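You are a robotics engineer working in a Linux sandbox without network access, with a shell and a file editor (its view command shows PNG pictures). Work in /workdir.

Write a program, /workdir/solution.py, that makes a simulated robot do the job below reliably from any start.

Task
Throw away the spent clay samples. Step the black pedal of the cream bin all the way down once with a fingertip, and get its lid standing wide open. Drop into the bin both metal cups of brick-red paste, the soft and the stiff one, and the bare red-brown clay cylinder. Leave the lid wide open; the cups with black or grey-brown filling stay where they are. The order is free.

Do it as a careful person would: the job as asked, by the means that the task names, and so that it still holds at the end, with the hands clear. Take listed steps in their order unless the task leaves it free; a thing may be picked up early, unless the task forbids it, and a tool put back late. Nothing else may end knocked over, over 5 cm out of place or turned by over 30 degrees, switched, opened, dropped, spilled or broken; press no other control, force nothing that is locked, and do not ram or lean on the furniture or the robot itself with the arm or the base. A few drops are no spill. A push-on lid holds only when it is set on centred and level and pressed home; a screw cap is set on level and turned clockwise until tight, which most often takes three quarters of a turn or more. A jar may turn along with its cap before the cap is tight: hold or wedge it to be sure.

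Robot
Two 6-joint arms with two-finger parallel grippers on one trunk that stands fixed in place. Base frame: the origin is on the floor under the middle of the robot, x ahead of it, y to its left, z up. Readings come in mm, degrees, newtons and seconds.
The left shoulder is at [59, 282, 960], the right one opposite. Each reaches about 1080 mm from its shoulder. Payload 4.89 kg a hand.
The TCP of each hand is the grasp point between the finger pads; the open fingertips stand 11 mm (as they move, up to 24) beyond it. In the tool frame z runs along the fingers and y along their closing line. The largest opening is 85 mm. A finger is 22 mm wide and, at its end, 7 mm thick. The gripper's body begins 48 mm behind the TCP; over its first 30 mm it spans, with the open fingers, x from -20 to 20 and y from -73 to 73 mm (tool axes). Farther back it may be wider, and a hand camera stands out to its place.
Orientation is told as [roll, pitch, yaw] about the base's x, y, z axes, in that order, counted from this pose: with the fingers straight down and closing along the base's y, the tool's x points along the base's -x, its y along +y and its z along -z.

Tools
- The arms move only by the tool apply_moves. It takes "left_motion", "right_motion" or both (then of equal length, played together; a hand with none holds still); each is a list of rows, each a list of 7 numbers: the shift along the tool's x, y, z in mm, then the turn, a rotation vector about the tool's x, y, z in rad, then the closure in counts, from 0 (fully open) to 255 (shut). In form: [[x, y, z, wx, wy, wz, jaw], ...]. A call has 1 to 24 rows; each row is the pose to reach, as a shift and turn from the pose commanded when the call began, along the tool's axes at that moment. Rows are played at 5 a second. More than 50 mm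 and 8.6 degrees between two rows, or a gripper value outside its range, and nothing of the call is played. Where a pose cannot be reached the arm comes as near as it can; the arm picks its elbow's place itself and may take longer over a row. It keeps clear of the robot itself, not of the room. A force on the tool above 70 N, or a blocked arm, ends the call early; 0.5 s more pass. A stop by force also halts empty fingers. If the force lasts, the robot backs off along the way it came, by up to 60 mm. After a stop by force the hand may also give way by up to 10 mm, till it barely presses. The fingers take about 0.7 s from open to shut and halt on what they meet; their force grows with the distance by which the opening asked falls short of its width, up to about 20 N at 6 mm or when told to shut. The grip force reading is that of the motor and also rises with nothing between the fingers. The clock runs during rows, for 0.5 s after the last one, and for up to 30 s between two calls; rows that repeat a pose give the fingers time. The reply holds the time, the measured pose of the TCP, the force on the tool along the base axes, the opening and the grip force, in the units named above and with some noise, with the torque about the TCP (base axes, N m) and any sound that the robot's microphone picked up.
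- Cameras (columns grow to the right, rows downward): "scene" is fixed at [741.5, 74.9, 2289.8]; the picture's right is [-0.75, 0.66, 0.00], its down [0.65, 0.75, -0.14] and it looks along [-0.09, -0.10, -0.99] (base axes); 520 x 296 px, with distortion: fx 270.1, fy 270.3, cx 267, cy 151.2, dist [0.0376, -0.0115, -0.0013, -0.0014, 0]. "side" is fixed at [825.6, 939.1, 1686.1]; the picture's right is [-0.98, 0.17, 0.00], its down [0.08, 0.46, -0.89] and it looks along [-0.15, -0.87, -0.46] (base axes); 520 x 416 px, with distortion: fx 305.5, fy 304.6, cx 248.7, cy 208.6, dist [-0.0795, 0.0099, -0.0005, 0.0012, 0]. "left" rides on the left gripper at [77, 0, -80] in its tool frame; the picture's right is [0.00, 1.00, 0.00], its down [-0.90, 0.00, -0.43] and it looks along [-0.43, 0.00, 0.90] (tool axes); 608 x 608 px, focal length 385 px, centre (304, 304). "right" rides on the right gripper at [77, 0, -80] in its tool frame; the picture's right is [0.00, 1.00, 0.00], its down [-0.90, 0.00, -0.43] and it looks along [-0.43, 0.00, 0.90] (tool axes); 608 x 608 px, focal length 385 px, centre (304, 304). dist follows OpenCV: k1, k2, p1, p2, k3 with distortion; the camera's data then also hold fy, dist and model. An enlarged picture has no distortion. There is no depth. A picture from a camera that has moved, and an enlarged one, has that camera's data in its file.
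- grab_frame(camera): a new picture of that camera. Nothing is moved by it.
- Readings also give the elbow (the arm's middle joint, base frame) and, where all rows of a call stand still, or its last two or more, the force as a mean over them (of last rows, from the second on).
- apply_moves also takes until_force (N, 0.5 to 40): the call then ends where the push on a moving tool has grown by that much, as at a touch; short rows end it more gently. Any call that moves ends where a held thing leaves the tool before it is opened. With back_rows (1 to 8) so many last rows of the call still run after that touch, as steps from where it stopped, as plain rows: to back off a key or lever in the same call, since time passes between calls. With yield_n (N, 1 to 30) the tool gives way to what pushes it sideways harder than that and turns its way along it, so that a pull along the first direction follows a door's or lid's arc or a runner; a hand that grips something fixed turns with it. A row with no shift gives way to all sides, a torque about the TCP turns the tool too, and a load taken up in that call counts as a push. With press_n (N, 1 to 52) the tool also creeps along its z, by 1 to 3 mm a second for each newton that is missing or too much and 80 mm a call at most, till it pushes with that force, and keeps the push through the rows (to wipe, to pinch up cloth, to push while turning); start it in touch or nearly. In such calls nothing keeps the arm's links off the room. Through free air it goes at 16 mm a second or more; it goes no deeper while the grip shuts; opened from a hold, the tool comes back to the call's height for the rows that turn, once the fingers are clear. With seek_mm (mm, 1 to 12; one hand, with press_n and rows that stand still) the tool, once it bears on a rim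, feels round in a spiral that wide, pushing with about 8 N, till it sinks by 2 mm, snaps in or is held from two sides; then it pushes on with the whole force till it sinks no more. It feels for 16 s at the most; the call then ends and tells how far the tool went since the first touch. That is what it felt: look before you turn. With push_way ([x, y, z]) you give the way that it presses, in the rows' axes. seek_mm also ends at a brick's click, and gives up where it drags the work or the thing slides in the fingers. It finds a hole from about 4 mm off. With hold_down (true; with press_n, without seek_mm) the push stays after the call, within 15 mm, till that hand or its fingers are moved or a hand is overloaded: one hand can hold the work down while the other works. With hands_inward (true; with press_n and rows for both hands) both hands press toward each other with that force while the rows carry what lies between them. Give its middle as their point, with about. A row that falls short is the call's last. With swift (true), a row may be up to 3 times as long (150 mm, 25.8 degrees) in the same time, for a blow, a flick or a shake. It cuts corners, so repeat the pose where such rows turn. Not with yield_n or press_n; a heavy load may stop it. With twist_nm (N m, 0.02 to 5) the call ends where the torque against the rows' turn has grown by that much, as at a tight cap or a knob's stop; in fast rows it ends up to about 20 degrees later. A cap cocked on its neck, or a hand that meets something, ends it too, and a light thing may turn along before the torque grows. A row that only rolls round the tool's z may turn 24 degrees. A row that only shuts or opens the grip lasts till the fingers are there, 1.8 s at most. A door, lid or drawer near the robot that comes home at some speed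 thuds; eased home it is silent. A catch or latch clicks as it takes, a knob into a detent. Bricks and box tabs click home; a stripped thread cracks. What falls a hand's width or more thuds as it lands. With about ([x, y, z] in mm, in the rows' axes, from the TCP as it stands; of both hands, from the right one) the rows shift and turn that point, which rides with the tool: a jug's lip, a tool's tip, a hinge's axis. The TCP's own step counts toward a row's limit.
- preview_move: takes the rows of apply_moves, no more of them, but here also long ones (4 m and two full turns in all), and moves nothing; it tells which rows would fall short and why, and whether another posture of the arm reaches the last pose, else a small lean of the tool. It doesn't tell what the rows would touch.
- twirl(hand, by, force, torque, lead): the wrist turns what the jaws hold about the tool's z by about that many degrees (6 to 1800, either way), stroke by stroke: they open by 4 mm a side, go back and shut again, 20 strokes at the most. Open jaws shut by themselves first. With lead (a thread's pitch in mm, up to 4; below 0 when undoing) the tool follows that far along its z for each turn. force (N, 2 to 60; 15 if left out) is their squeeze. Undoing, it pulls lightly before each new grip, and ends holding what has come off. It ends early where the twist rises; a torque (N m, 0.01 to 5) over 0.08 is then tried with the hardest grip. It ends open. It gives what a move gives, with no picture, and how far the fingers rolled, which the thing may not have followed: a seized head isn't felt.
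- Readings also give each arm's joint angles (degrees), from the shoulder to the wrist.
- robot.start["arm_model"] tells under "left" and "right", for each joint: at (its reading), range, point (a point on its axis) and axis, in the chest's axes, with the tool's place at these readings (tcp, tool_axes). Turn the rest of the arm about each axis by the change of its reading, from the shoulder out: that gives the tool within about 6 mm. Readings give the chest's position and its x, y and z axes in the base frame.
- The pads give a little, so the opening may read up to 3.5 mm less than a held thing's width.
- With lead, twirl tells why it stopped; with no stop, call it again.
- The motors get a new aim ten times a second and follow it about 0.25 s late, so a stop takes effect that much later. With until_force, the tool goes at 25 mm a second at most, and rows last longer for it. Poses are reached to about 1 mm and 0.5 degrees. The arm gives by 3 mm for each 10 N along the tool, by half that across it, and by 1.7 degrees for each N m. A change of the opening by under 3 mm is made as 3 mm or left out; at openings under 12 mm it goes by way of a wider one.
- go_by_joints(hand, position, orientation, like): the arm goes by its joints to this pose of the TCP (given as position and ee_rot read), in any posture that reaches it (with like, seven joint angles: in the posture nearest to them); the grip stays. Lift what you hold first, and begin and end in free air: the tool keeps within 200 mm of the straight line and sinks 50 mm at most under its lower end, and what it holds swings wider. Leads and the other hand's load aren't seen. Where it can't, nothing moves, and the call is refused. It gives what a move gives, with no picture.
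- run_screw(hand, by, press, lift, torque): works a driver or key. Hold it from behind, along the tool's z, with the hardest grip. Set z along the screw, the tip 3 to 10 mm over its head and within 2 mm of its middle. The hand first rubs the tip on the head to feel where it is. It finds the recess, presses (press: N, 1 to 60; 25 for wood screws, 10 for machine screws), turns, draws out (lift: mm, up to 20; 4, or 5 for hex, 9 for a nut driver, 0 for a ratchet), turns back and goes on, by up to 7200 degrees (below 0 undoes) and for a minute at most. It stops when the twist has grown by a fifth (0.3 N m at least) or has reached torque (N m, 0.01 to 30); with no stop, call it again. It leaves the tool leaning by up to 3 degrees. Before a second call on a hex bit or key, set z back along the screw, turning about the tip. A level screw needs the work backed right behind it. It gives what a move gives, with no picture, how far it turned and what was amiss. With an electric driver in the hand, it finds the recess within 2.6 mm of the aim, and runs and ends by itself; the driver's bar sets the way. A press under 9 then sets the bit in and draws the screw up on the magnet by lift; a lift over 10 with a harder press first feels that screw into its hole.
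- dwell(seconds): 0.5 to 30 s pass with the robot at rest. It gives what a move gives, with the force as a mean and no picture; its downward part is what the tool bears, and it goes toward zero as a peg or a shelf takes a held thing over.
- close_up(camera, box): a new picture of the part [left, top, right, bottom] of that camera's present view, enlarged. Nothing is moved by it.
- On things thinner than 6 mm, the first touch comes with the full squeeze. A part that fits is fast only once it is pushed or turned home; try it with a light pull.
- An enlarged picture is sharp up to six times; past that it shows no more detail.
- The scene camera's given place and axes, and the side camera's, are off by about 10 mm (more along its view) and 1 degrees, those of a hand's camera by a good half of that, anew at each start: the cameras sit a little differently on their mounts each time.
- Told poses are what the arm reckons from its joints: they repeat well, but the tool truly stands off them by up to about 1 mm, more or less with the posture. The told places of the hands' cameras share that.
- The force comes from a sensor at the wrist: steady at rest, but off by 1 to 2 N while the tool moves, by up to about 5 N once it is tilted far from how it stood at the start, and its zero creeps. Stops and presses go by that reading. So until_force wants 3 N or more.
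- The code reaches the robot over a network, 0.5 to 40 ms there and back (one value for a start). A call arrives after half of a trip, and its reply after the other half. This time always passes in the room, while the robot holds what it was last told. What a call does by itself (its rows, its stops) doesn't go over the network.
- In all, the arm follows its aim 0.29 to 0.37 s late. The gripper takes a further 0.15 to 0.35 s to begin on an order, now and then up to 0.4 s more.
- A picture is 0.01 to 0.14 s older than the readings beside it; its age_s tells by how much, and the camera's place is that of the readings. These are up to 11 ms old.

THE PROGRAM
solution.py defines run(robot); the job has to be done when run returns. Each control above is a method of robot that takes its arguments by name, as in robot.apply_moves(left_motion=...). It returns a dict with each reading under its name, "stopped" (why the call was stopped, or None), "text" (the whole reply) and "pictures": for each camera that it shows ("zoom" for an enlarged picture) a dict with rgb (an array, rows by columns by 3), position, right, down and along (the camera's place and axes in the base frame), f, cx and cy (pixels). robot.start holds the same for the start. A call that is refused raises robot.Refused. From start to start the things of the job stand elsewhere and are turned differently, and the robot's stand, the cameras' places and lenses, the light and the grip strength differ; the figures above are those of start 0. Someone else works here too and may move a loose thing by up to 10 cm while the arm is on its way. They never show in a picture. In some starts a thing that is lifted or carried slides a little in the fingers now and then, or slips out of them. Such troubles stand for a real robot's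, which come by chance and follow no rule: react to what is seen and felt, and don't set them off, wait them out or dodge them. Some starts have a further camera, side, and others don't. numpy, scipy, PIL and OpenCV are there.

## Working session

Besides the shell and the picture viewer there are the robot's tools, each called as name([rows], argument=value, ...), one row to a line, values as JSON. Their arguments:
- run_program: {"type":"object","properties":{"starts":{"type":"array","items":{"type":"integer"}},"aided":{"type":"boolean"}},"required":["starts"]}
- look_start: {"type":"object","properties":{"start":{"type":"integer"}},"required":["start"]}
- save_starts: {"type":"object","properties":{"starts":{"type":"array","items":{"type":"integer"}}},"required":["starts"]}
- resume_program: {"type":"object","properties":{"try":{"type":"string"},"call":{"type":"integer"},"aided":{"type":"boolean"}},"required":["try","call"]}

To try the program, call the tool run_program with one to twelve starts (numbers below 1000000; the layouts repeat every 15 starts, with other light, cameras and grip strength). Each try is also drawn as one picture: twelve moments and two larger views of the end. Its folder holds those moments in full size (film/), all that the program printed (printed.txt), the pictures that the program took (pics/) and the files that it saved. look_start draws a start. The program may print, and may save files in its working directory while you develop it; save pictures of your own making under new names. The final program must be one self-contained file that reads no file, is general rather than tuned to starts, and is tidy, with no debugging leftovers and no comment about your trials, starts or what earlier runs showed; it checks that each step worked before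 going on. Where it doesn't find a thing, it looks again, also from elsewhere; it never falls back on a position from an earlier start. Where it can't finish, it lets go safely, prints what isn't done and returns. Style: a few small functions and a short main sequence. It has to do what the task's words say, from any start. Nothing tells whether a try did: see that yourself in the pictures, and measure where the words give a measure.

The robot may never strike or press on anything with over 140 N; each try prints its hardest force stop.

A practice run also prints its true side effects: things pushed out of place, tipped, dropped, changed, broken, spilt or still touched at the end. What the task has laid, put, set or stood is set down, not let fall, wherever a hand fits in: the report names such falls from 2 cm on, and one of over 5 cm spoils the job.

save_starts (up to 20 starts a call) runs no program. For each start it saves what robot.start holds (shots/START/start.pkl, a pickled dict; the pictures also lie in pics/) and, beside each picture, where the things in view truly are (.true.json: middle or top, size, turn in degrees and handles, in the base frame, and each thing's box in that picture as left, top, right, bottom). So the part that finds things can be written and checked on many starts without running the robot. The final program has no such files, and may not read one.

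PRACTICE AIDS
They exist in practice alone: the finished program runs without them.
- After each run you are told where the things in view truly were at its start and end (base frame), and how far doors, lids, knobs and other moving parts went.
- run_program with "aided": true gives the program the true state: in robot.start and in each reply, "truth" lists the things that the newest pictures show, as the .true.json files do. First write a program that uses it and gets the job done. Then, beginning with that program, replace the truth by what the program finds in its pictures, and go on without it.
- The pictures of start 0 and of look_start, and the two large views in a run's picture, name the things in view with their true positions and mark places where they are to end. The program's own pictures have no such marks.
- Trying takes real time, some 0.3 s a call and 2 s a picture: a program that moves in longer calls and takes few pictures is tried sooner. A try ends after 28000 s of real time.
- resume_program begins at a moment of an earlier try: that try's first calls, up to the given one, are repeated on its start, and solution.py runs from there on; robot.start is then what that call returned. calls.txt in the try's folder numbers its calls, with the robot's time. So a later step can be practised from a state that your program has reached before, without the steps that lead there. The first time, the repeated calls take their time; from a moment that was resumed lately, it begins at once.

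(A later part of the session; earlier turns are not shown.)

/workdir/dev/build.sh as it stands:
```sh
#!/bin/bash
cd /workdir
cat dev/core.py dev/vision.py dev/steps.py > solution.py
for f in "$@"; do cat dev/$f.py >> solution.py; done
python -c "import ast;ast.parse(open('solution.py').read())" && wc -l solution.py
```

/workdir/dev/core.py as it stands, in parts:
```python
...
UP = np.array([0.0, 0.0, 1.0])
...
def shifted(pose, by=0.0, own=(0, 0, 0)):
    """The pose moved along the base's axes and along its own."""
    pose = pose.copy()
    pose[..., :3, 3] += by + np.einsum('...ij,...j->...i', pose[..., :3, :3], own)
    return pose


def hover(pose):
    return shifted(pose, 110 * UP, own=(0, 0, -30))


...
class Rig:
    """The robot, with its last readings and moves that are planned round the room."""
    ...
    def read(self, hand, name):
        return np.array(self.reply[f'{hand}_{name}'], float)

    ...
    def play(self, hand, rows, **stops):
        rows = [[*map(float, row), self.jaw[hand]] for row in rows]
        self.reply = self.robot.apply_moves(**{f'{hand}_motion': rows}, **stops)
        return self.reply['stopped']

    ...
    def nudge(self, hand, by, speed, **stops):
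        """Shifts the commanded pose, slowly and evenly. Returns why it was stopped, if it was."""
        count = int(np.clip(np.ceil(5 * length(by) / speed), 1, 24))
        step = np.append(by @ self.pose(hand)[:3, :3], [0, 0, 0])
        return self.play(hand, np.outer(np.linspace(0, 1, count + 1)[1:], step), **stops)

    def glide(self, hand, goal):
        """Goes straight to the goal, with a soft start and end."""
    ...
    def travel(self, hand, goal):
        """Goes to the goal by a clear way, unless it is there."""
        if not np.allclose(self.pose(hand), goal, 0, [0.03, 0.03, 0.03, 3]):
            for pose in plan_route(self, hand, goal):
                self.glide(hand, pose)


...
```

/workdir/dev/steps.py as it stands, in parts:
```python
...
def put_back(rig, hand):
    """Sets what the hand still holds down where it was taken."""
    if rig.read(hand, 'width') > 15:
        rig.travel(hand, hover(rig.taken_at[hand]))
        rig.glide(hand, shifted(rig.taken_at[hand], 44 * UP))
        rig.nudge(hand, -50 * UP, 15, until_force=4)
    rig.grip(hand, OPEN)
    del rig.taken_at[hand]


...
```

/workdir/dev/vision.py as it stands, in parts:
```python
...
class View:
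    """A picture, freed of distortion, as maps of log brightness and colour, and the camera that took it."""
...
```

```bash
cd /workdir; grep -n "" runs/016_start213/trace.txt | grep -v "plan_drop\|^[0-9]*:view\|fit_wall\|mouth_is\|plan_grasp (, right" | awk -F: '$1>58' | cut -c1-300 | head -70; python dev/stats.py 'runs/016_*'
```

```text
62:see_samples () -> (cup:0.67@[517.7 757.9 895. ], core:0.53@[376.3 731.1 908. ], cup:0.50@[244. 689. 895.])  [0.3s]
63:plan_grasp (, left, cup:0.67@[517.7 757.9 895. ]) -> (20.00, P[517.7 757.9 908. ] h46 t20)  [0.1s]
64:plan_grasp (, left, core:0.53@[376.3 731.1 908. ]) -> (20.00, P[376.3 731.1 920. ] h55 t20)  [0.1s]
65:plan_grasp (, left, cup:0.50@[244. 689. 895.]) -> (18.33, P[244. 689. 908.] h66 t5)  [0.1s]
69:choose_sample (, 3, ()) -> (left, cup:0.50@[244. 689. 895.])  [0.9s]
70:plan_grasp (, left, cup:0.50@[244. 689. 895.]) -> (18.33, P[244. 689. 908.] h66 t5)  [0.1s]
71:plan_route (, left, P[ 245.   691.3 1047.9] h66 t5) -> (P[ 245.   691.3 1047.9] h66 t5)  [0.0s]
73:see_samples () -> (cup:0.88@[269.  693.9 895. ])  [0.2s]
74:plan_grasp (, left, cup:0.88@[269.  693.9 895. ]) -> (18.67, P[269.  693.9 908. ] h63 t0)  [0.1s]
75:plan_route (, left, P[ 269.   693.9 1048. ] h63 t0) -> (P[ 269.   693.9 1048. ] h63 t0)  [0.0s]
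77:see_samples () -> (cup:0.87@[268.8 694.3 895. ])  [0.3s]
78:nudge (, left, [ -0.16   0.37 -44.2 ], 25) -> None t=147.2 [268.8, 693.9, 908.2] F[-0.1, 0.4, 0.8] w85.0 [] [0.0s]
79:grip (, left, 255) -> 63.2 t=149.1 [269.0, 693.9, 908.3] F[-0.5, 0.1, 0.6] w63.2 [] [0.0s]
80:take (, left, cup, P[268.8 694.3 908. ] h63 t0) -> None  [0.0s]
82:plan_route (, left, P[ 645.6  316.  1283. ] h3 t35) -> (P[ 489.3  527.3 1234.9] h42 t12, P[ 563.1  437.3 1284.1] h13 t29, P[ 645.6  316.  1283. ] h3 t35)  [0.4s]
87:grip (, left, 0) -> 85.0 t=162.9 [645.9, 316.2, 1282.9] F[-1.9, 1.1, -0.2] w85.0 ['heard: thud'] [0.0s]
88:grip (, right, 0) -> 85.0 t=162.9 [470.0, -499.9, 1336.8] F[0.7, -0.6, 1.4] w85.0 ['heard: thud'] [0.0s]
89:plan_route (, left, P[ 470.  500. 1337.] h-46 t22) -> (P[ 470.  500. 1337.] h-46 t22)  [0.0s]
90:grip (, left, 0) -> 85.0 t=166.4 [469.5, 499.4, 1338.4] F[-1.0, 1.4, -0.1] w85.0 [] [0.0s]
97:see_samples () -> (cup:0.67@[517.9 757.9 895. ], cup:0.55@[676.2 307.3 895. ], core:0.53@[373.7 726.4 908. ])  [0.4s]
98:plan_grasp (, left, cup:0.67@[517.9 757.9 895. ]) -> (20.00, P[517.9 757.9 908. ] h46 t20)  [0.1s]
99:plan_grasp (, left, core:0.53@[373.7 726.4 908. ]) -> (20.00, P[373.7 726.4 920. ] h55 t20)  [0.1s]
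102:choose_sample (, 2, ()) -> (left, core:0.53@[373.7 726.4 908. ])  [0.9s]
103:plan_grasp (, left, core:0.53@[373.7 726.4 908. ]) -> (20.00, P[373.7 726.4 920. ] h55 t20)  [0.1s]
104:plan_route (, left, P[ 367.8  718.  1058.2] h55 t20) -> (P[ 367.8  718.  1058.2] h55 t20)  [0.0s]
106:see_samples () -> (cup:0.89@[547.3 767.5 895. ], core:0.82@[398.3 734.7 908. ])  [0.5s]
107:plan_grasp (, left, core:0.82@[398.3 734.7 908. ]) -> (20.00, P[398.3 734.7 920. ] h53 t20)  [0.1s]
108:plan_route (, left, P[ 392.1  726.5 1058.2] h53 t20) -> (P[ 392.1  726.5 1058.2] h53 t20)  [0.0s]
110:see_samples () -> (core:0.87@[397.4 735.  908. ])  [0.3s]
111:nudge (, left, [ -0.38  -0.33 -44.1 ], 25) -> None t=181.7 [397.5, 735.0, 920.0] F[-0.6, -0.6, -0.2] w85.0 [] [0.0s]
112:grip (, left, 255) -> 37.4 t=184.2 [397.6, 734.9, 920.1] F[-0.3, -0.8, 0.2] w37.4 [] [0.0s]
113:take (, left, core, P[397.4 735.  920. ] h53 t20) RAISED Trouble('stopped in row 6 (left hand): the held thing left the tool; the commanded pose is now the measured one')
114:plan_route (, left, P[ 391.3  726.8 1058.2] h53 t20) -> (P[ 391.3  726.8 1058.2] h53 t20)  [0.0s]
115:put_back (, left) RAISED Trouble('stopped in row 4 (left hand): the force on the tool passed its limit at 77 N (the readings are from after the stop); the commanded pose is now the measured one')
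116:grip (, left, 0) -> 85.0 t=196.7 [397.6, 736.4, 972.9] F[-1.0, -0.9, -0.4] w85.0 [] [0.0s]
117:put_back (, left) -> None  [0.0s]
118:plan_route (, left, P[ 470.  500. 1337.] h-46 t22) -> (P[ 470.  500. 1337.] h-46 t22)  [0.0s]
119:grip (, left, 0) -> 85.0 t=202.0 [470.7, 500.1, 1335.1] F[-1.3, 1.7, -0.1] w85.0 [] [0.0s]
120:grip (, right, 0) -> 85.0 t=202.0 [470.1, -499.8, 1336.7] F[0.9, -0.7, 1.6] w85.0 [] [0.0s]
127:see_samples () -> (cup:0.67@[517.8 757.9 895. ], cup:0.58@[674.9 306.7 895. ], core:0.54@[371.1 729.2 908. ])  [0.4s]
128:plan_grasp (, left, cup:0.67@[517.8 757.9 895. ]) -> (20.00, P[517.8 757.9 908. ] h46 t20)  [0.1s]
129:plan_grasp (, left, core:0.54@[371.1 729.2 908. ]) -> (20.00, P[371.1 729.2 920. ] h55 t20)  [0.1s]
132:choose_sample (, 2, ()) -> (left, core:0.54@[371.1 729.2 908. ])  [0.8s]
133:plan_grasp (, left, core:0.54@[371.1 729.2 908. ]) -> (20.00, P[371.1 729.2 920. ] h55 t20)  [0.1s]
134:plan_route (, left, P[ 365.2  720.8 1058.2] h55 t20) -> (P[ 365.2  720.8 1058.2] h55 t20)  [0.0s]
136:see_samples () -> (cup:0.89@[547.1 767.2 895. ], core:0.82@[393.  733.5 908. ])  [0.4s]
137:plan_grasp (, left, core:0.82@[393.  733.5 908. ]) -> (20.00, P[393.  733.5 920. ] h54 t20)  [0.1s]
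138:plan_route (, left, P[ 386.9  725.3 1058.2] h54 t20) -> (P[ 386.9  725.3 1058.2] h54 t20)  [0.0s]
140:see_samples () -> (core:0.85@[392.3 733.7 908. ])  [0.3s]
141:nudge (, left, [ -0.16  -0.37 -43.9 ], 25) -> None t=217.0 [392.8, 733.9, 920.3] F[-0.6, 0.0, -0.4] w85.0 [] [0.0s]
142:grip (, left, 255) -> 37.1 t=219.3 [392.8, 733.8, 920.4] F[-0.3, -0.1, 0.1] w37.1 [] [0.0s]
143:take (, left, core, P[392.3 733.7 920. ] h54 t20) -> None  [0.0s]
145:plan_route (, left, P[ 645.6  316.  1283. ] h3 t35) -> (P[ 643.7  379.  1339.1] h9 t33, P[ 645.6  316.  1283. ] h3 t35)  [0.4s]
150:grip (, left, 0) -> 85.0 t=231.6 [645.2, 315.7, 1283.4] F[-2.5, 1.5, 0.1] w85.0 ['heard: thud'] [0.0s]
151:grip (, right, 0) -> 85.0 t=231.6 [470.1, -499.8, 1336.7] F[0.7, -0.8, 1.4] w85.0 ['heard: thud'] [0.0s]
152:plan_route (, left, P[ 470.  500. 1337.] h-46 t22) -> (P[ 470.  500. 1337.] h-46 t22)  [0.0s]
153:grip (, left, 0) -> 85.0 t=235.1 [470.1, 499.9, 1336.5] F[-1.4, 1.5, 0.1] w85.0 [] [0.0s]
160:see_samples () -> (cup:0.67@[517.8 757.9 895. ], cup:0.57@[677.5 308.3 895. ])  [0.2s]
161:plan_grasp (, left, cup:0.67@[517.8 757.9 895. ]) -> (20.00, P[517.8 757.9 908. ] h46 t20)  [0.1s]
163:choose_sample (, 1, ()) -> (left, cup:0.67@[517.8 757.9 895. ])  [0.5s]
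164:plan_grasp (, left, cup:0.67@[517.8 757.9 895. ]) -> (20.00, P[517.8 757.9 908. ] h46 t20)  [0.1s]
165:plan_route (, left, P[ 510.7  750.5 1046.2] h46 t20) -> (P[ 510.7  750.5 1046.2] h46 t20)  [0.0s]
167:see_samples () -> (cup:0.90@[544.  765.7 895. ])  [0.3s]
168:plan_grasp (, left, cup:0.90@[544.  765.7 895. ]) -> (20.00, P[544.  765.7 908. ] h45 t20)  [0.1s]
169:plan_route (, left, P[ 536.8  758.5 1046.2] h45 t20) -> (P[ 536.8  758.5 1046.2] h45 t20)  [0.0s]
171:see_samples () -> (cup:0.79@[544.7 767.2 895. ])  [0.3s]
172:nudge (, left, [ -0.14   0.64 -43.9 ], 25) -> None t=249.2 [544.6, 767.6, 908.0] F[-1.0, -0.4, 0.3] w85.0 [] [0.0s]
173:grip (, left, 255) -> 63.6 t=251.3 [544.5, 767.6, 908.1] F[-1.5, -1.3, 1.0] w63.6 [] [0.0s]
174:take (, left, cup, P[544.7 767.2 908. ] h45 t20) -> None  [0.0s]
176:plan_route (, left, P[ 645.6  316.  1283. ] h3 t35) -> (P[ 571.4  446.3 1283.1] h7 t34, P[ 645.6  316.  1283. ] h3 t35)  [0.6s]
213 fing 0.95 wall 0.55 ped [0.91, 0.89, 0.88, 0.77] open [20] F ('13.0', ('910.5', '12.4')) -S ['cup h63 t0 19', 'core h53 t20 20', 'core h54 t20 20', 'cup h45 t20 20'] drop 19
215 fing 0.94 wall 0.48 ped [0.84, 0.89, 0.94, 0.8] open [21] F ('12.5', ('910.7', '12.6')) -S ['core h4 t20 20', 'cup h8 t20 19', 'cup h-10 t25 20'] drop 16
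216 fing 0.95 wall 0.51 ped [0.94, 0.92, 0.92, 0.79] open [21] F ('11.6', ('910.1', '11.0')) -S ['core h33 t20 19', 'cup h-62 t20 18', 'cup h-73 t20 18', 'cup h-7 t20 20'] drop 19
217 fing 0.9 wall 0.48 ped [0.92, 0.92, 0.97, 0.8] open [21] F ('9.5', ('910.6', '11.7')) -S ['cup h-5 t20 20', 'cup h-6 t20 20', 'cup h-9 t20 20', 'core h10 t20 20', 'cup h-48 t20 19', 'cup h-8 t20 20'] drop 20
218 fing 0.92 wall 0.5 ped [0.91, 0.96, 0.93, 0.97] open [21] F ('11.7', ('911.6', '13.9')) -S ['cup h-11 t20 20', 'core h6 t20 20', 'cup h-6 t20 20'] drop 18
220 fing 0.94 wall 0.5 ped [0.86, 0.96, 0.97, 0.79] open [21] F ('12.1', ('911.1', '13.1')) -S ['cup h-11 t20 20', 'core h16 t20 20', 'cup h1 t20 20', 'cup h-9 t20 20'] drop 19
221 fing 0.96 wall 0.48 ped [0.89, 0.9, 0.97, 0.95] open [21] F ('11.8', ('911.3', '13.7')) -S ['core h-17 t20 20', 'cup h-11 t20 20', 'cup h-10 t20 20'] drop 18
222 fing 0.94 wall 0.54 ped [0.88, 0.87, 0.96, 0.79] open [21] F ('11.2', ('1403.7', '-2.5')) -S ['cup h-53 t25 18', 'core h13 t20 20', 'cup h-3 t20 20'] drop 20
223 fing 0.94 wall 0.5 ped [0.88, 0.96, 0.94, 0.85] open [21] F ('12.6', ('912.2', '11.5')) -S ['cup h-5 t20 20', 'core h7 t20 20', 'core h-0 t20 20', 'cup h-7 t20 20'] drop 19
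224 fing 0.88 wall 0.51 ped [0.9, 0.92, 0.94, 0.79] open [21] F ('12.1', ('910.3', '13.6')) -S ['core h-8 t20 19', 'cup h4 t20 20', 'cup h-3 t20 20'] drop 19
226 fing 0.93 wall 0.48 ped [0.94, 0.96, 0.97, 0.99] open [21] F ('10.5', ('911.8', '13.6')) -S ['core h10 t20 20', 'cup h-61 t20 18', 'cup h-6 t20 20'] drop 18
228 fing 0.91 wall 0.52 ped [0.91, 0.96, 0.93, 0.82] open [20] F ('9.2', ('911.5', '15.2')) -S ['cup h63 t0 19', 'core h53 t20 20', 'cup h45 t20 20'] drop 19
```

```bash
cd /workdir; for s in 216 217 220 223; do echo == $s; grep -n "see_samples\|^take\|RAISED\|put_back\|plan_route.*1283" runs/016_start$s/trace.txt | cut -c1-210; done
```

```text
== 216
61:see_samples () -> (cup:0.75@[881.4 179.9 895. ], cup:0.64@[755.7 -16.7 895. ], core:0.61@[610. 305. 908.])  [0.5s]
72:see_samples () -> (core:0.88@[651.7 307.9 908. ], cup:0.79@[921.5 180.5 895. ])  [0.5s]
76:see_samples () -> (core:0.86@[653.2 308.  908. ])  [0.3s]
79:take (, left, core, P[653.2 308.  920. ] h33 t20) -> None  [0.0s]
81:plan_route (, left, P[ 732.  -199.7 1283. ] h-36 t45) -> (P[ 726.4  -25.1 1292. ] h-36 t45, P[ 732.  -199.7 1283. ] h-36 t45)  [0.5s]
96:see_samples () -> (cup:0.76@[881.7 180.  895. ], cup:0.64@[755.4 -17.  895. ], core:0.44@[ 689.8 -192.5  908. ])  [0.5s]
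105:see_samples () -> (cup:0.87@[790.3 -13.2 895. ])  [0.2s]
109:see_samples () -> (cup:0.87@[790.2 -11.8 895. ])  [0.3s]
112:take (, left, cup, P[790.2 -11.8 908. ] h-62 t20) RAISED Trouble('stopped in row 7 (left hand): the held thing left the tool; the commanded pose is now the measured one')
116:put_back (, left) -> None  [0.0s]
127:see_samples () -> (cup:0.75@[881.7 179.9 895. ], core:0.61@[756.2 -24.4 908. ], core:0.43@[ 688.8 -193.9  908. ])  [0.4s]
136:see_samples () -> (cup:0.87@[789.3 -26.5 895. ])  [0.3s]
140:see_samples () -> (cup:0.86@[789.8 -24.9 895. ])  [0.3s]
143:take (, left, cup, P[789.8 -24.9 908. ] h-73 t20) -> None  [0.0s]
145:plan_route (, left, P[ 732.  -199.7 1283. ] h-36 t45) -> (P[ 653.1   33.6 1294.9] h-55 t32, P[ 732.  -199.7 1283. ] h-36 t45)  [0.5s]
160:see_samples () -> (cup:0.75@[881.4 179.9 895. ])  [0.2s]
167:see_samples () -> (cup:0.91@[921.3 181.8 895. ])  [0.2s]
171:see_samples () -> (cup:0.86@[921.1 181.9 895. ])  [0.3s]
174:take (, left, cup, P[921.1 181.9 908. ] h-7 t20) -> None  [0.0s]
176:plan_route (, left, P[ 732.  -199.7 1283. ] h-36 t45) -> (P[ 758.6  -40.7 1293.2] h-36 t45, P[ 732.  -199.7 1283. ] h-36 t45)  [0.4s]
== 217
61:see_samples () -> (cup:0.72@[908.8 172.8 895. ], core:0.68@[796.5 419.6 908. ], cup:0.58@[749.4 226.8 895. ])  [0.4s]
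72:see_samples () -> (cup:0.88@[734.  224.5 895. ], cup:0.84@[892.9 167.7 895. ])  [0.6s]
76:see_samples () -> (cup:0.83@[734.  224.5 895. ], cup:0.75@[892.8 168.4 895. ])  [0.5s]
79:take (, left, cup, P[734.  224.5 908. ] h-5 t20) RAISED Trouble('stopped in row 7 (left hand): the held thing left the tool; the commanded pose is now the measured one')
82:put_back (, left) -> None  [0.0s]
93:see_samples () -> (cup:0.72@[909.2 172.4 895. ], core:0.69@[794.5 419.3 908. ], cup:0.58@[729.4 215.1 895. ])  [0.4s]
104:see_samples () -> (cup:0.86@[712.1 213.2 895. ], cup:0.82@[891.4 168.  895. ])  [0.6s]
108:see_samples () -> (cup:0.82@[712.8 214.  895. ], cup:0.72@[891.7 168.9 895. ])  [0.5s]
111:take (, left, cup, P[712.8 214.  908. ] h-6 t20) -> None  [0.0s]
113:plan_route (, left, P[ 729.6 -149.5 1283. ] h-33 t35) -> (P[ 714.7  -18.6 1308.8] h-29 t33, P[ 729.6 -149.5 1283. ] h-33 t35)  [0.4s]
117:put_back (, left) -> None  [0.0s]
128:see_samples () -> (cup:0.72@[909.  172.8 895. ], core:0.69@[796.4 420.1 908. ], cup:0.57@[733.  185.5 895. ])  [0.4s]
139:see_samples () -> (cup:0.88@[716.  181.5 895. ], cup:0.83@[891.8 168.  895. ])  [0.4s]
143:see_samples () -> (cup:0.84@[716.3 181.6 895. ], cup:0.73@[891.3 168.5 895. ])  [0.5s]
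146:take (, left, cup, P[716.3 181.6 908. ] h-9 t20) -> None  [0.0s]
148:plan_route (, left, P[ 729.6 -149.5 1283. ] h-33 t35) -> (P[ 726.1  -20.4 1330.8] h-27 t31, P[ 729.6 -149.5 1283. ] h-33 t35)  [0.5s]
150:put_back (, left) -> None  [0.0s]
160:see_samples () -> (cup:0.72@[909.  172.8 895. ], core:0.69@[795.3 419.8 908. ], cup:0.57@[783.2  48.8 895. ])  [0.4s]
171:see_samples () -> (core:0.85@[787.8 415.3 908. ])  [0.3s]
175:see_samples () -> (core:0.92@[788.5 415.7 908. ])  [0.3s]
178:take (, left, core, P[788.5 415.7 920. ] h10 t20) -> None  [0.0s]
180:plan_route (, left, P[ 729.6 -149.5 1283. ] h-33 t35) -> (P[ 723.     4.8 1286. ] h-25 t32, P[ 729.6 -149.5 1283. ] h-33 t35)  [0.6s]
195:see_samples () -> (cup:0.72@[909.1 172.4 895. ], core:0.58@[ 806.6 -188.3  908. ], cup:0.57@[783.   49.4 895. ])  [0.5s]
204:see_samples () -> (cup:0.82@[766.6  45.6 895. ])  [0.5s]
208:see_samples () -> (cup:0.85@[767.3  45.2 895. ])  [0.2s]
211:take (, left, cup, P[767.3  45.2 908. ] h-48 t20) -> None  [0.0s]
213:plan_route (, left, P[ 729.6 -149.5 1283. ] h-33 t35) -> (P[ 642.1   28.3 1295.1] h-33 t35, P[ 729.6 -149.5 1283. ] h-33 t35)  [0.3s]
228:see_samples () -> (cup:0.72@[908.8 172.8 895. ], core:0.56@[ 794.9 -193.9  908. ])  [0.4s]
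235:see_samples () -> (cup:0.90@[893.7 166.7 895. ])  [0.3s]
239:see_samples () -> (cup:0.83@[896.4 167.2 895. ])  [0.3s]
242:take (, left, cup, P[896.4 167.2 908. ] h-8 t20) -> None  [0.0s]
244:plan_route (, left, P[ 729.6 -149.5 1283. ] h-33 t35) -> (P[ 776.3  -12.7 1296.2] h-25 t30, P[ 729.6 -149.5 1283. ] h-33 t35)  [0.5s]
== 220
62:see_samples () -> (cup:0.68@[965.2 147.2 895. ], core:0.50@[684.1 463.5 908. ], cup:0.46@[699.1 217.9 895. ])  [0.4s]
73:see_samples () -> (cup:0.91@[678.3 217.8 895. ], cup:0.82@[948.  143.4 895. ])  [0.5s]
77:see_samples () -> (cup:0.77@[718.3 161.  895. ])  [0.4s]
81:see_samples () -> (cup:0.92@[719.  159.1 895. ], cup:0.85@[947.4 143.7 895. ])  [0.5s]
84:see_samples () -> (cup:0.89@[719.5 159.8 895. ], cup:0.74@[948.4 144.4 895. ])  [0.5s]
87:take (, left, cup, P[719.5 159.8 908. ] h-11 t20) -> None  [0.0s]
89:plan_route (, left, P[ 741.7 -223.5 1283. ] h-37 t45) -> (P[ 726.4  -34.  1280.1] h-30 t38, P[ 741.7 -223.5 1283. ] h-37 t45)  [0.5s]
104:see_samples () -> (cup:0.69@[965.4 147.5 895. ], core:0.53@[683.6 464.  908. ])  [0.4s]
113:see_samples () -> (core:0.86@[672.4 461.1 908. ])  [0.3s]
117:see_samples () -> (core:0.91@[673.  462.1 908. ])  [0.3s]
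120:take (, left, core, P[673.  462.1 920. ] h16 t20) -> None  [0.0s]
122:plan_route (, left, P[ 741.7 -223.5 1283. ] h-37 t45) -> (P[ 686.7  -63.9 1299.6] h-26 t40, P[ 741.7 -223.5 1283. ] h-37 t45)  [0.6s]
137:see_samples () -> (cup:0.69@[965.3 147.6 895. ])  [0.1s]
144:see_samples () -> (cup:0.92@[949.7 145.1 895. ])  [0.2s]
148:see_samples () -> (cup:0.87@[951.2 145.6 895. ])  [0.2s]
151:take (, left, cup, P[951.2 145.6 908. ] h1 t20) RAISED Trouble('stopped in row 6 (left hand): the held thing left the tool; the commanded pose is now the measured one')
153:put_back (, left) -> None  [0.0s]
163:see_samples () -> (cup:0.68@[963.3 146.  895. ])  [0.1s]
170:see_samples () -> (cup:0.92@[947.7 143.9 895. ])  [0.2s]
174:see_samples () -> (cup:0.86@[948.3 144.6 895. ])  [0.3s]
177:take (, left, cup, P[948.3 144.6 908. ] h-9 t20) -> None  [0.0s]
179:plan_route (, left, P[ 741.7 -223.5 1283. ] h-37 t45) -> (P[ 768.3  -64.4 1293.2] h-37 t45, P[ 741.7 -223.5 1283. ] h-37 t45)  [0.4s]
== 223
60:see_samples () -> (cup:0.69@[966.2 153.9 895. ], cup:0.56@[763.8 359.1 895. ], cup:0.49@[699.9 212.2 895. ])  [0.3s]
71:see_samples () -> (cup:0.91@[678.1 225.1 895. ], cup:0.80@[953.5 167.3 895. ], core:0.56@[743.7 371.6 908. ])  [0.6s]
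75:see_samples () -> (cup:0.89@[676.8 225.9 895. ])  [0.7s]
78:take (, left, cup, P[676.8 225.9 908. ] h-5 t20) -> None  [0.0s]
80:plan_route (, left, P[ 783.3 -149.7 1283. ] h-31 t45) -> (P[ 744.6   37.1 1280.1] h-24 t38, P[ 783.3 -149.7 1283. ] h-31 t45)  [0.5s]
95:see_samples () -> (cup:0.69@[966.6 153.9 895. ], cup:0.55@[763.8 359.1 895. ], cup:0.53@[ 837.2 -207.4  895. ])  [0.4s]
104:see_samples () -> (core:0.80@[745.2 371.1 908. ], cup:0.74@[954.2 162.5 895. ])  [0.4s]
108:see_samples () -> (core:0.85@[745.1 371.2 908. ])  [0.2s]
111:take (, left, core, P[745.1 371.2 920. ] h7 t20) RAISED Trouble('stopped in row 7 (left hand): the held thing left the tool; the commanded pose is now the measured one')
113:put_back (, left) -> None  [0.0s]
123:see_samples () -> (cup:0.69@[966.5 153.8 895. ], cup:0.53@[ 838.5 -207.8  895. ], core:0.53@[844.3 358.4 908. ], core:0.50@[791.8 345.7 908. ])  [0.5s]
132:see_samples () -> (core:0.70@[775.  369.2 908. ], cup:0.44@[948.7 165.5 895. ])  [0.5s]
136:see_samples () -> (core0:0.69@[798.9 371.3 889. ], cup:0.60@[953.7 164.7 895. ])  [0.4s]
140:see_samples () -> (core0:0.72@[798.3 371.9 889. ])  [0.3s]
143:take (, left, core, P[798.3 371.9 898. ] h-0 t20) -> None  [0.0s]
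145:plan_route (, left, P[ 783.3 -149.7 1283. ] h-31 t45) -> (P[ 783.5  -29.4 1306.9] h-23 t39, P[ 783.3 -149.7 1283. ] h-31 t45)  [0.6s]
160:see_samples () -> (cup:0.69@[966.5 153.8 895. ], cup:0.52@[ 843.2 -213.   895. ])  [0.3s]
167:see_samples () -> (cup:0.90@[945.3 168.1 895. ])  [0.2s]
171:see_samples () -> (cup:0.83@[946.3 168.4 895. ])  [0.3s]
174:take (, left, cup, P[946.3 168.4 908. ] h-7 t20) -> None  [0.0s]
176:plan_route (, left, P[ 783.3 -149.7 1283. ] h-31 t45) -> (P[ 837.    35.7 1279.1] h-17 t30, P[ 783.3 -149.7 1283. ] h-31 t45)  [0.4s]
```

```bash
cd /workdir; python - <<'EOF'
s=open('dev/steps.py').read()
def rep(a,b):
    global s
    assert s.count(a)==1,(a,s.count(a)); s=s.replace(a,b)
rep('''    """Sets what the hand still holds down where it was taken."""
    if rig.read(hand, 'width') > 15:
        rig.travel(hand, hover(rig.taken_at[hand]))
        rig.glide(hand, shifted(rig.taken_at[hand], 44 * UP))
        rig.nudge(hand, -50 * UP, 15, until_force=4)
''','''    """Gives the fingers time to shut, and sets what they still hold down where it was taken."""
    rig.play(hand, np.zeros((8, 6)))
    if rig.read(hand, 'width') > 15:
        rig.travel(hand, hover(rig.taken_at[hand]))
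        rig.nudge(hand, rig.taken_at[hand][:3, 3] - 6 * UP - rig.read(hand, 'position'), 25, until_force=4)
''')
open('dev/steps.py','w').write(s)
EOF
cat > dev/inject.py <<'EOF'


_rng = np.random.default_rng(int(_time.time()))
_left = [3]
_play, _view, _take = Rig.play, Rig.view, take
_when = [None]
def take(rig, hand, kind, pose):
    _when[0] = int(_rng.integers(6, 26)) if _left[0] and kind == 'cup' else None
    return _take(rig, hand, kind, pose)
def _play2(self, hand, rows, **stops):
    if hand in self.taken_at and _when[0] is not None and np.abs(rows).max() > 0:
        if _when[0] < len(rows):
            k = _when[0]; _when[0] = None; _left[0] -= 1
            rr = [[*map(float, row), self.jaw[hand] if i < k - 2 else 0] for i, row in enumerate(rows[:k + 4])]
            self.reply = self.robot.apply_moves(**{f'{hand}_motion': rr})
            print('INJECT drop, now at', self.reply[hand + '_position'], self.reply[hand + '_ee_rot'], file=_log, flush=True)
            return 'injected slip'
        _when[0] -= len(rows)
    return _play(self, hand, rows, **stops)
Rig.play = _play2
def _view2(self, camera):
    r = self.robot.grab_frame(camera=camera)
    if camera == 'scene':
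        print('TRUTH', [(t['name'], [round(x) for x in t['centre']]) for t in r.get('truth', []) if 'cup' in t['name'] or 'core' in t['name']], file=_log, flush=True)
    return View(r['pictures'][camera], self.camera_offset.get(camera, (0, 0, 0)))
Rig.view = _view2
EOF
dev/build.sh trace inject; cat shots/0/pics/000_scene.true.json | head -c 900
```

```text
869 solution.py
{"time_s": 0.0, "things": [{"name": "pedal", "centre": [580.0, -250.0, 909.0], "handles": [[577.0, -250.0, 914.0]], "moves": "turns", "axis": [0.0, -1.0, 0.0], "pivot": [825.0, -250.0, 906.0], "now": -0.0, "shut_open": [0.0, 6.0], "box": [247, 113, 259, 131]}, {"name": "pedal bin lid", "centre": [729.0, -250.0, 1233.0], "handles": [[593.0, -250.0, 1221.0]], "moves": "turns", "axis": [0.0, 1.0, 0.0], "pivot": [855.0, -250.0, 1219.0], "now": -0.0, "shut_open": [0.0, 94.0], "box": [186, 96, 250, 157]}, {"name": "stiff paste cup", "centre": [715.0, -37.0, 895.0], "size": [64.0, 64.0, 50.0], "yaw": 158.0, "tilt": 0, "foot_top_z": [870.0, 920.0], "box": [251, 163, 263, 176]}, {"name": "pedal bin", "centre": [730.0, -250.0, 1042.0], "size": [250.0, 250.0, 345.0], "yaw": -90.0, "tilt": 0, "foot_top_z": [870.0, 1215.0], "box": [188, 126, 252, 165]}, {"name": "stiff clay core", "centre": [686.0, 4
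```

run_program(starts=[0,2,3,4,9,12], aided=true)

```text
start 0: the program ran to its end; ended at 698 s after 383 calls; force stops 0; side effects: none; picture: runs/017_start0/film.png
truly, at the start (base frame, mm): pedal middle [580.0, -250.0, 909.0], turned to -0.0 degrees (shut 0.0, open 6.0); pedal bin lid middle [729.0, -250.0, 1233.0], turned to -0.0 degrees (shut 0.0, open 94.0); stiff paste cup middle [715.0, -37.0, 895.0], turned 158.0 degrees; pedal bin middle [730.0, -250.0, 1042.0], turned -90.0 degrees; stiff clay core middle [686.0, 435.0, 908.0], turned 116.0 degrees; soft paste cup middle [897.0, 109.0, 899.0], turned -72.0 degrees
truly, at the end (base frame, mm): pedal middle [581.0, -251.0, 909.0], turned to -0.0 degrees (shut 0.0, open 6.0); pedal bin lid middle [878.0, -251.0, 1344.0], turned to 94.0 degrees (shut 0.0, open 94.0); stiff paste cup middle [804.0, 321.0, 902.0], turned -87.0 degrees; pedal bin middle [731.0, -251.0, 1042.0], turned -90.0 degrees; stiff clay core middle [667.0, -210.0, 913.0], turned 52.0 degrees; soft paste cup middle [774.0, -302.0, 919.0], turned -70.0 degrees
truly, parts that move: pedal turns from 0 (shut) to 6 (open) degrees: -0 at the start, -0 to 6.5 on the way, -0 at the end; pedal bin lid turns from 0 (shut) to 94 (open) degrees: -0 at the start, -0 to 94 on the way, 94 at the end; sealant penetrometer start button slides from 0 (shut) to 4 (open) mm: -0 at the start, -0 to -0 on the way, -0 at the end; bath cabinet left drawer slides from 0 (shut) to 360 (open) mm: 0 at the start, 0 to 0 on the way, 0 at the end; sealant penetrometer head slides from 0 (shut) to 88 (open) mm: 0 at the start, 0 to 0 on the way, 0 at the end; sealant penetrometer cone slides from 0 (shut) to 35 (open) mm: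 0 at the start, 0 to 0 on the way, 0 at the end; sealant penetrometer clamp knob turns from 0 (shut) to 90 (open) degrees: 0 at the start, 0 to 0 on the way, 0 at the end; soil penetrometer start button slides from 0 (shut) to 4 (open) mm: -0 at the start, -0 to -0 on the way, -0 at the end
Trouble: injected slip
Trouble: injected slip
Trouble: injected slip
Trouble: no sample is to be seen within reach
Trouble: no sample is to be seen within reach
Trouble: no sample is to be seen within reach
Trouble: no sample is to be seen within reach
Trouble: no sample is to be seen within reach
Trouble: no sample is to be seen within reach
Trouble: no sample is to be seen within reach
Trouble: no sample is to be seen within reach
Trouble: no sample is to be seen within reach
Trouble: no sample is to be seen within reach
Not done: throwing away a cup.

start 2: the program ran to its end; ended at 712 s after 392 calls; force stops 0; side effects: soft paste on the floor; stiff paste on the floor; picture: runs/017_start2/film.png
truly, at the start (base frame, mm): pedal middle [875.0, -177.0, 909.0], turned to -0.0 degrees (shut 0.0, open 6.0); pedal bin lid middle [840.0, -32.0, 1233.0], turned to -0.0 degrees (shut 0.0, open 94.0); stiff paste cup middle [778.0, 270.0, 895.0], turned -48.0 degrees; pedal bin middle [840.0, -31.0, 1042.0], turned 13.0 degrees; stiff clay core middle [829.0, 513.0, 908.0], turned 46.0 degrees; soft paste cup middle [1047.0, 240.0, 899.0], turned 165.0 degrees
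truly, at the end (base frame, mm): pedal middle [875.0, -177.0, 909.0], turned to -0.0 degrees (shut 0.0, open 6.0); pedal bin lid middle [806.0, 113.0, 1344.0], turned to 94.0 degrees (shut 0.0, open 94.0); pedal bin middle [840.0, -31.0, 1042.0], turned 13.0 degrees; stiff clay core middle [810.0, -39.0, 932.0], turned 16.0 degrees; soft paste cup middle [581.0, -40.0, 32.0], turned -28.0 degrees
truly, parts that move: pedal turns from 0 (shut) to 6 (open) degrees: -0 at the start, -0 to 6.5 on the way, -0 at the end; pedal bin lid turns from 0 (shut) to 94 (open) degrees: -0 at the start, -0 to 94 on the way, 94 at the end; sealant penetrometer power switch turns from -7 (shut) to 7 (open) degrees: 7 at the start, 7 to 7 on the way, 7 at the end; sealant penetrometer zero button slides from 0 (shut) to 4 (open) mm: -0 at the start, -0 to -0 on the way, -0 at the end; sealant penetrometer start button slides from 0 (shut) to 4 (open) mm: -0 at the start, -0 to -0 on the way, -0 at the end; sealant penetrometer cone slides from 0 (shut) to 35 (open) mm: 0 at the start, 0 to 0 on the way, 0 at the end; bath cabinet left drawer slides from 0 (shut) to 360 (open) mm: 0 at the start, 0 to 0 on the way, 0 at the end; bath cabinet right drawer slides from 0 (shut) to 360 (open) mm: 0 at the start, 0 to 0 on the way, 0 at the end
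Trouble: injected slip
Trouble: injected slip
Trouble: injected slip
Trouble: no sample is to be seen within reach
Trouble: no sample is to be seen within reach
Trouble: no sample is to be seen within reach
Trouble: no sample is to be seen within reach
Trouble: no sample is to be seen within reach
Trouble: no sample is to be seen within reach
Trouble: no sample is to be seen within reach
Trouble: no sample is to be seen within reach
Trouble: no sample is to be seen within reach
Trouble: no sample is to be seen within reach
Trouble: no sample is to be seen within reach
Not done: throwing away a cup, throwing away a cup.

start 3: the program ran to its end; ended at 326 s after 156 calls; force stops 0; side effects: none; picture: runs/017_start3/film.png
truly, at the start (base frame, mm): pedal middle [546.0, 201.0, 909.0], turned to -0.0 degrees (shut 0.0, open 6.0); pedal bin lid middle [643.0, 314.0, 1233.0], turned to -0.0 degrees (shut 0.0, open 94.0); stiff paste cup middle [269.0, 695.0, 895.0], turned -64.0 degrees; pedal bin middle [644.0, 315.0, 1042.0], turned -41.0 degrees; stiff clay core middle [398.0, 735.0, 908.0], turned -74.0 degrees; soft paste cup middle [543.0, 765.0, 899.0], turned 78.0 degrees
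truly, at the end (base frame, mm): pedal middle [546.0, 201.0, 909.0], turned to -0.0 degrees (shut 0.0, open 6.0); pedal bin lid middle [740.0, 427.0, 1344.0], turned to 94.0 degrees (shut 0.0, open 94.0); stiff paste cup middle [570.0, 289.0, 926.0], turned -91.0 degrees; pedal bin middle [644.0, 315.0, 1042.0], turned -41.0 degrees; soft paste cup middle [684.0, 249.0, 919.0], turned 89.0 degrees; sealant penetrometer head middle [831.0, 687.0, 1334.0], slid to 0.0 (shut 0.0, open 88.0); sealant penetrometer cone middle [817.0, 668.0, 1181.0], slid to 0.0 (shut 0.0, open 35.0)
truly, parts that move: pedal turns from 0 (shut) to 6 (open) degrees: -0 at the start, -0 to 6.5 on the way, -0 at the end; pedal bin lid turns from 0 (shut) to 94 (open) degrees: -0 at the start, -0 to 94 on the way, 94 at the end; sealant penetrometer head slides from 0 (shut) to 88 (open) mm: 0 at the start, 0 to 0 on the way, 0 at the end; sealant penetrometer cone slides from 0 (shut) to 35 (open) mm: 0 at the start, 0 to 0 on the way, 0 at the end; sealant penetrometer start button slides from 0 (shut) to 4 (open) mm: -0 at the start, -0 to -0 on the way, -0 at the end; sealant penetrometer power switch turns from -7 (shut) to 7 (open) degrees: 7 at the start, 7 to 7 on the way, 7 at the end; sealant penetrometer zero button slides from 0 (shut) to 4 (open) mm: -0 at the start, -0 to -0 on the way, -0 at the end; bath cabinet left drawer slides from 0 (shut) to 360 (open) mm: 0 at the start, 0 to 0 on the way, 0 at the end
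Trouble: injected slip
Trouble: injected slip
Trouble: injected slip
The samples are in the bin and its lid stands wide open.

start 4: the program ran to its end; ended at 343 s after 160 calls; force stops 0; side effects: none; picture: runs/017_start4/film.png
truly, at the start (base frame, mm): pedal middle [535.0, -178.0, 909.0], turned to -0.0 degrees (shut 0.0, open 6.0); pedal bin lid middle [683.0, -158.0, 1233.0], turned to -0.0 degrees (shut 0.0, open 94.0); stiff paste cup middle [641.0, 159.0, 895.0], turned 146.0 degrees; pedal bin middle [684.0, -158.0, 1042.0], turned -82.0 degrees; stiff clay core middle [701.0, 464.0, 908.0], turned -68.0 degrees; soft paste cup middle [923.0, 99.0, 899.0], turned -148.0 degrees
truly, at the end (base frame, mm): pedal middle [535.0, -178.0, 909.0], turned to -0.0 degrees (shut 0.0, open 6.0); pedal bin lid middle [830.0, -138.0, 1344.0], turned to 94.0 degrees (shut 0.0, open 94.0); stiff paste cup middle [622.0, -110.0, 919.0], turned -155.0 degrees; pedal bin middle [683.0, -158.0, 1042.0], turned -82.0 degrees; stiff clay core middle [702.0, -160.0, 932.0], turned -123.0 degrees; soft paste cup middle [613.0, -201.0, 919.0], turned 47.0 degrees
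truly, parts that move: pedal turns from 0 (shut) to 6 (open) degrees: -0 at the start, -0 to 6.5 on the way, -0 at the end; pedal bin lid turns from 0 (shut) to 94 (open) degrees: -0 at the start, -0 to 94 on the way, 94 at the end; bath cabinet left drawer slides from 0 (shut) to 360 (open) mm: 0 at the start, 0 to 0 on the way, 0 at the end; sealant penetrometer head slides from 0 (shut) to 88 (open) mm: 0 at the start, 0 to 0 on the way, 0 at the end; sealant penetrometer cone slides from 0 (shut) to 35 (open) mm: 0 at the start, 0 to 0 on the way, 0 at the end; sealant penetrometer clamp knob turns from 0 (shut) to 90 (open) degrees: 0 at the start, 0 to 0 on the way, 0 at the end; soil penetrometer power switch turns from -7 (shut) to 7 (open) degrees: 7 at the start, 7 to 7 on the way, 7 at the end; sealant penetrometer start button slides from 0 (shut) to 4 (open) mm: -0 at the start, -0 to -0 on the way, -0 at the end
Trouble: injected slip
Trouble: stopped in row 8 (left hand): the held thing left the tool; the commanded pose is now the measured one
Trouble: injected slip
Trouble: injected slip
The samples are in the bin and its lid stands wide open.

start 9: the program ran to its end; ended at 731 s after 394 calls; force stops 0; side effects: stiff paste on the floor; picture: runs/017_start9/film.png
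truly, at the start (base frame, mm): pedal middle [744.0, -304.0, 909.0], turned to -0.0 degrees (shut 0.0, open 6.0); pedal bin lid middle [740.0, -155.0, 1233.0], turned to -0.0 degrees (shut 0.0, open 94.0); stiff paste cup middle [654.0, 35.0, 895.0], turned 124.0 degrees; pedal bin middle [740.0, -154.0, 1042.0], turned 2.0 degrees; stiff clay core middle [623.0, 127.0, 908.0], turned 141.0 degrees; soft paste cup middle [926.0, 86.0, 899.0], turned 176.0 degrees
truly, at the end (base frame, mm): pedal middle [744.0, -304.0, 909.0], turned to -0.0 degrees (shut 0.0, open 6.0); pedal bin lid middle [736.0, -6.0, 1344.0], turned to 94.0 degrees (shut 0.0, open 94.0); stiff paste cup middle [548.0, 328.0, 32.0], turned 80.0 degrees; pedal bin middle [740.0, -154.0, 1042.0], turned 1.0 degrees; stiff clay core middle [683.0, -115.0, 913.0], turned -126.0 degrees; soft paste cup middle [721.0, -193.0, 926.0], turned -135.0 degrees
truly, parts that move: pedal turns from 0 (shut) to 6 (open) degrees: -0 at the start, -0 to 6.5 on the way, -0 at the end; pedal bin lid turns from 0 (shut) to 94 (open) degrees: -0 at the start, -0 to 94 on the way, 94 at the end; sealant penetrometer power switch turns from -7 (shut) to 7 (open) degrees: 7 at the start, 7 to 7 on the way, 7 at the end; sealant penetrometer zero button slides from 0 (shut) to 4 (open) mm: -0 at the start, -0 to -0 on the way, -0 at the end; sealant penetrometer start button slides from 0 (shut) to 4 (open) mm: -0 at the start, -0 to -0 on the way, -0 at the end; bath cabinet left drawer slides from 0 (shut) to 360 (open) mm: 0 at the start, 0 to 0 on the way, 0 at the end; bath cabinet right drawer slides from 0 (shut) to 360 (open) mm: 0 at the start, 0 to 0 on the way, 0 at the end; soil penetrometer power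 switch turns from -7 (shut) to 7 (open) degrees: 7 at the start, 7 to 7 on the way, 7 at the end
Trouble: injected slip
Trouble: injected slip
Trouble: injected slip
Trouble: no sample is to be seen within reach
Trouble: no sample is to be seen within reach
Trouble: no sample is to be seen within reach
Trouble: no sample is to be seen within reach
Trouble: no sample is to be seen within reach
Trouble: no sample is to be seen within reach
Trouble: no sample is to be seen within reach
Trouble: no sample is to be seen within reach
Trouble: no sample is to be seen within reach
Trouble: no sample is to be seen within reach
Not done: throwing away a cup.

start 12: the program ran to its end; ended at 303 s after 143 calls; force stops 0; side effects: none; picture: runs/017_start12/film.png
truly, at the start (base frame, mm): pedal middle [545.0, -59.0, 909.0], turned to -0.0 degrees (shut 0.0, open 6.0); pedal bin lid middle [692.0, -37.0, 1233.0], turned to -0.0 degrees (shut 0.0, open 94.0); stiff paste cup middle [688.0, 209.0, 895.0], turned -151.0 degrees; pedal bin middle [693.0, -37.0, 1042.0], turned -81.0 degrees; stiff clay core middle [715.0, 427.0, 908.0], turned -43.0 degrees; soft paste cup middle [933.0, 231.0, 899.0], turned 7.0 degrees
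truly, at the end (base frame, mm): pedal middle [544.0, -60.0, 909.0], turned to -0.0 degrees (shut 0.0, open 6.0); pedal bin lid middle [839.0, -16.0, 1344.0], turned to 94.0 degrees (shut 0.0, open 94.0); stiff paste cup middle [774.0, -54.0, 919.0], turned -177.0 degrees; pedal bin middle [693.0, -37.0, 1042.0], turned -82.0 degrees; stiff clay core middle [602.0, -33.0, 932.0], turned -52.0 degrees; soft paste cup middle [663.0, -83.0, 926.0], turned -65.0 degrees
truly, parts that move: pedal turns from 0 (shut) to 6 (open) degrees: -0 at the start, -0 to 6.5 on the way, -0 at the end; pedal bin lid turns from 0 (shut) to 94 (open) degrees: -0 at the start, -0 to 94 on the way, 94 at the end; sealant penetrometer power switch turns from -7 (shut) to 7 (open) degrees: 7 at the start, 7 to 7 on the way, 7 at the end; bath cabinet left drawer slides from 0 (shut) to 360 (open) mm: 0 at the start, 0 to 0 on the way, 0 at the end; cone cabinet right drawer slides from 0 (shut) to 360 (open) mm: 0 at the start, 0 to 0 on the way, 0 at the end; sealant penetrometer head slides from 0 (shut) to 88 (open) mm: 0 at the start, 0 to 0 on the way, 0 at the end; sealant penetrometer cone slides from 0 (shut) to 35 (open) mm: 0 at the start, 0 to 0 on the way, 0 at the end; sealant penetrometer clamp knob turns from 0 (shut) to 90 (open) degrees: 0 at the start, 0 to 0 on the way, 0 at the end
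Trouble: injected slip
Trouble: injected slip
Trouble: injected slip
The samples are in the bin and its lid stands wide open.
```

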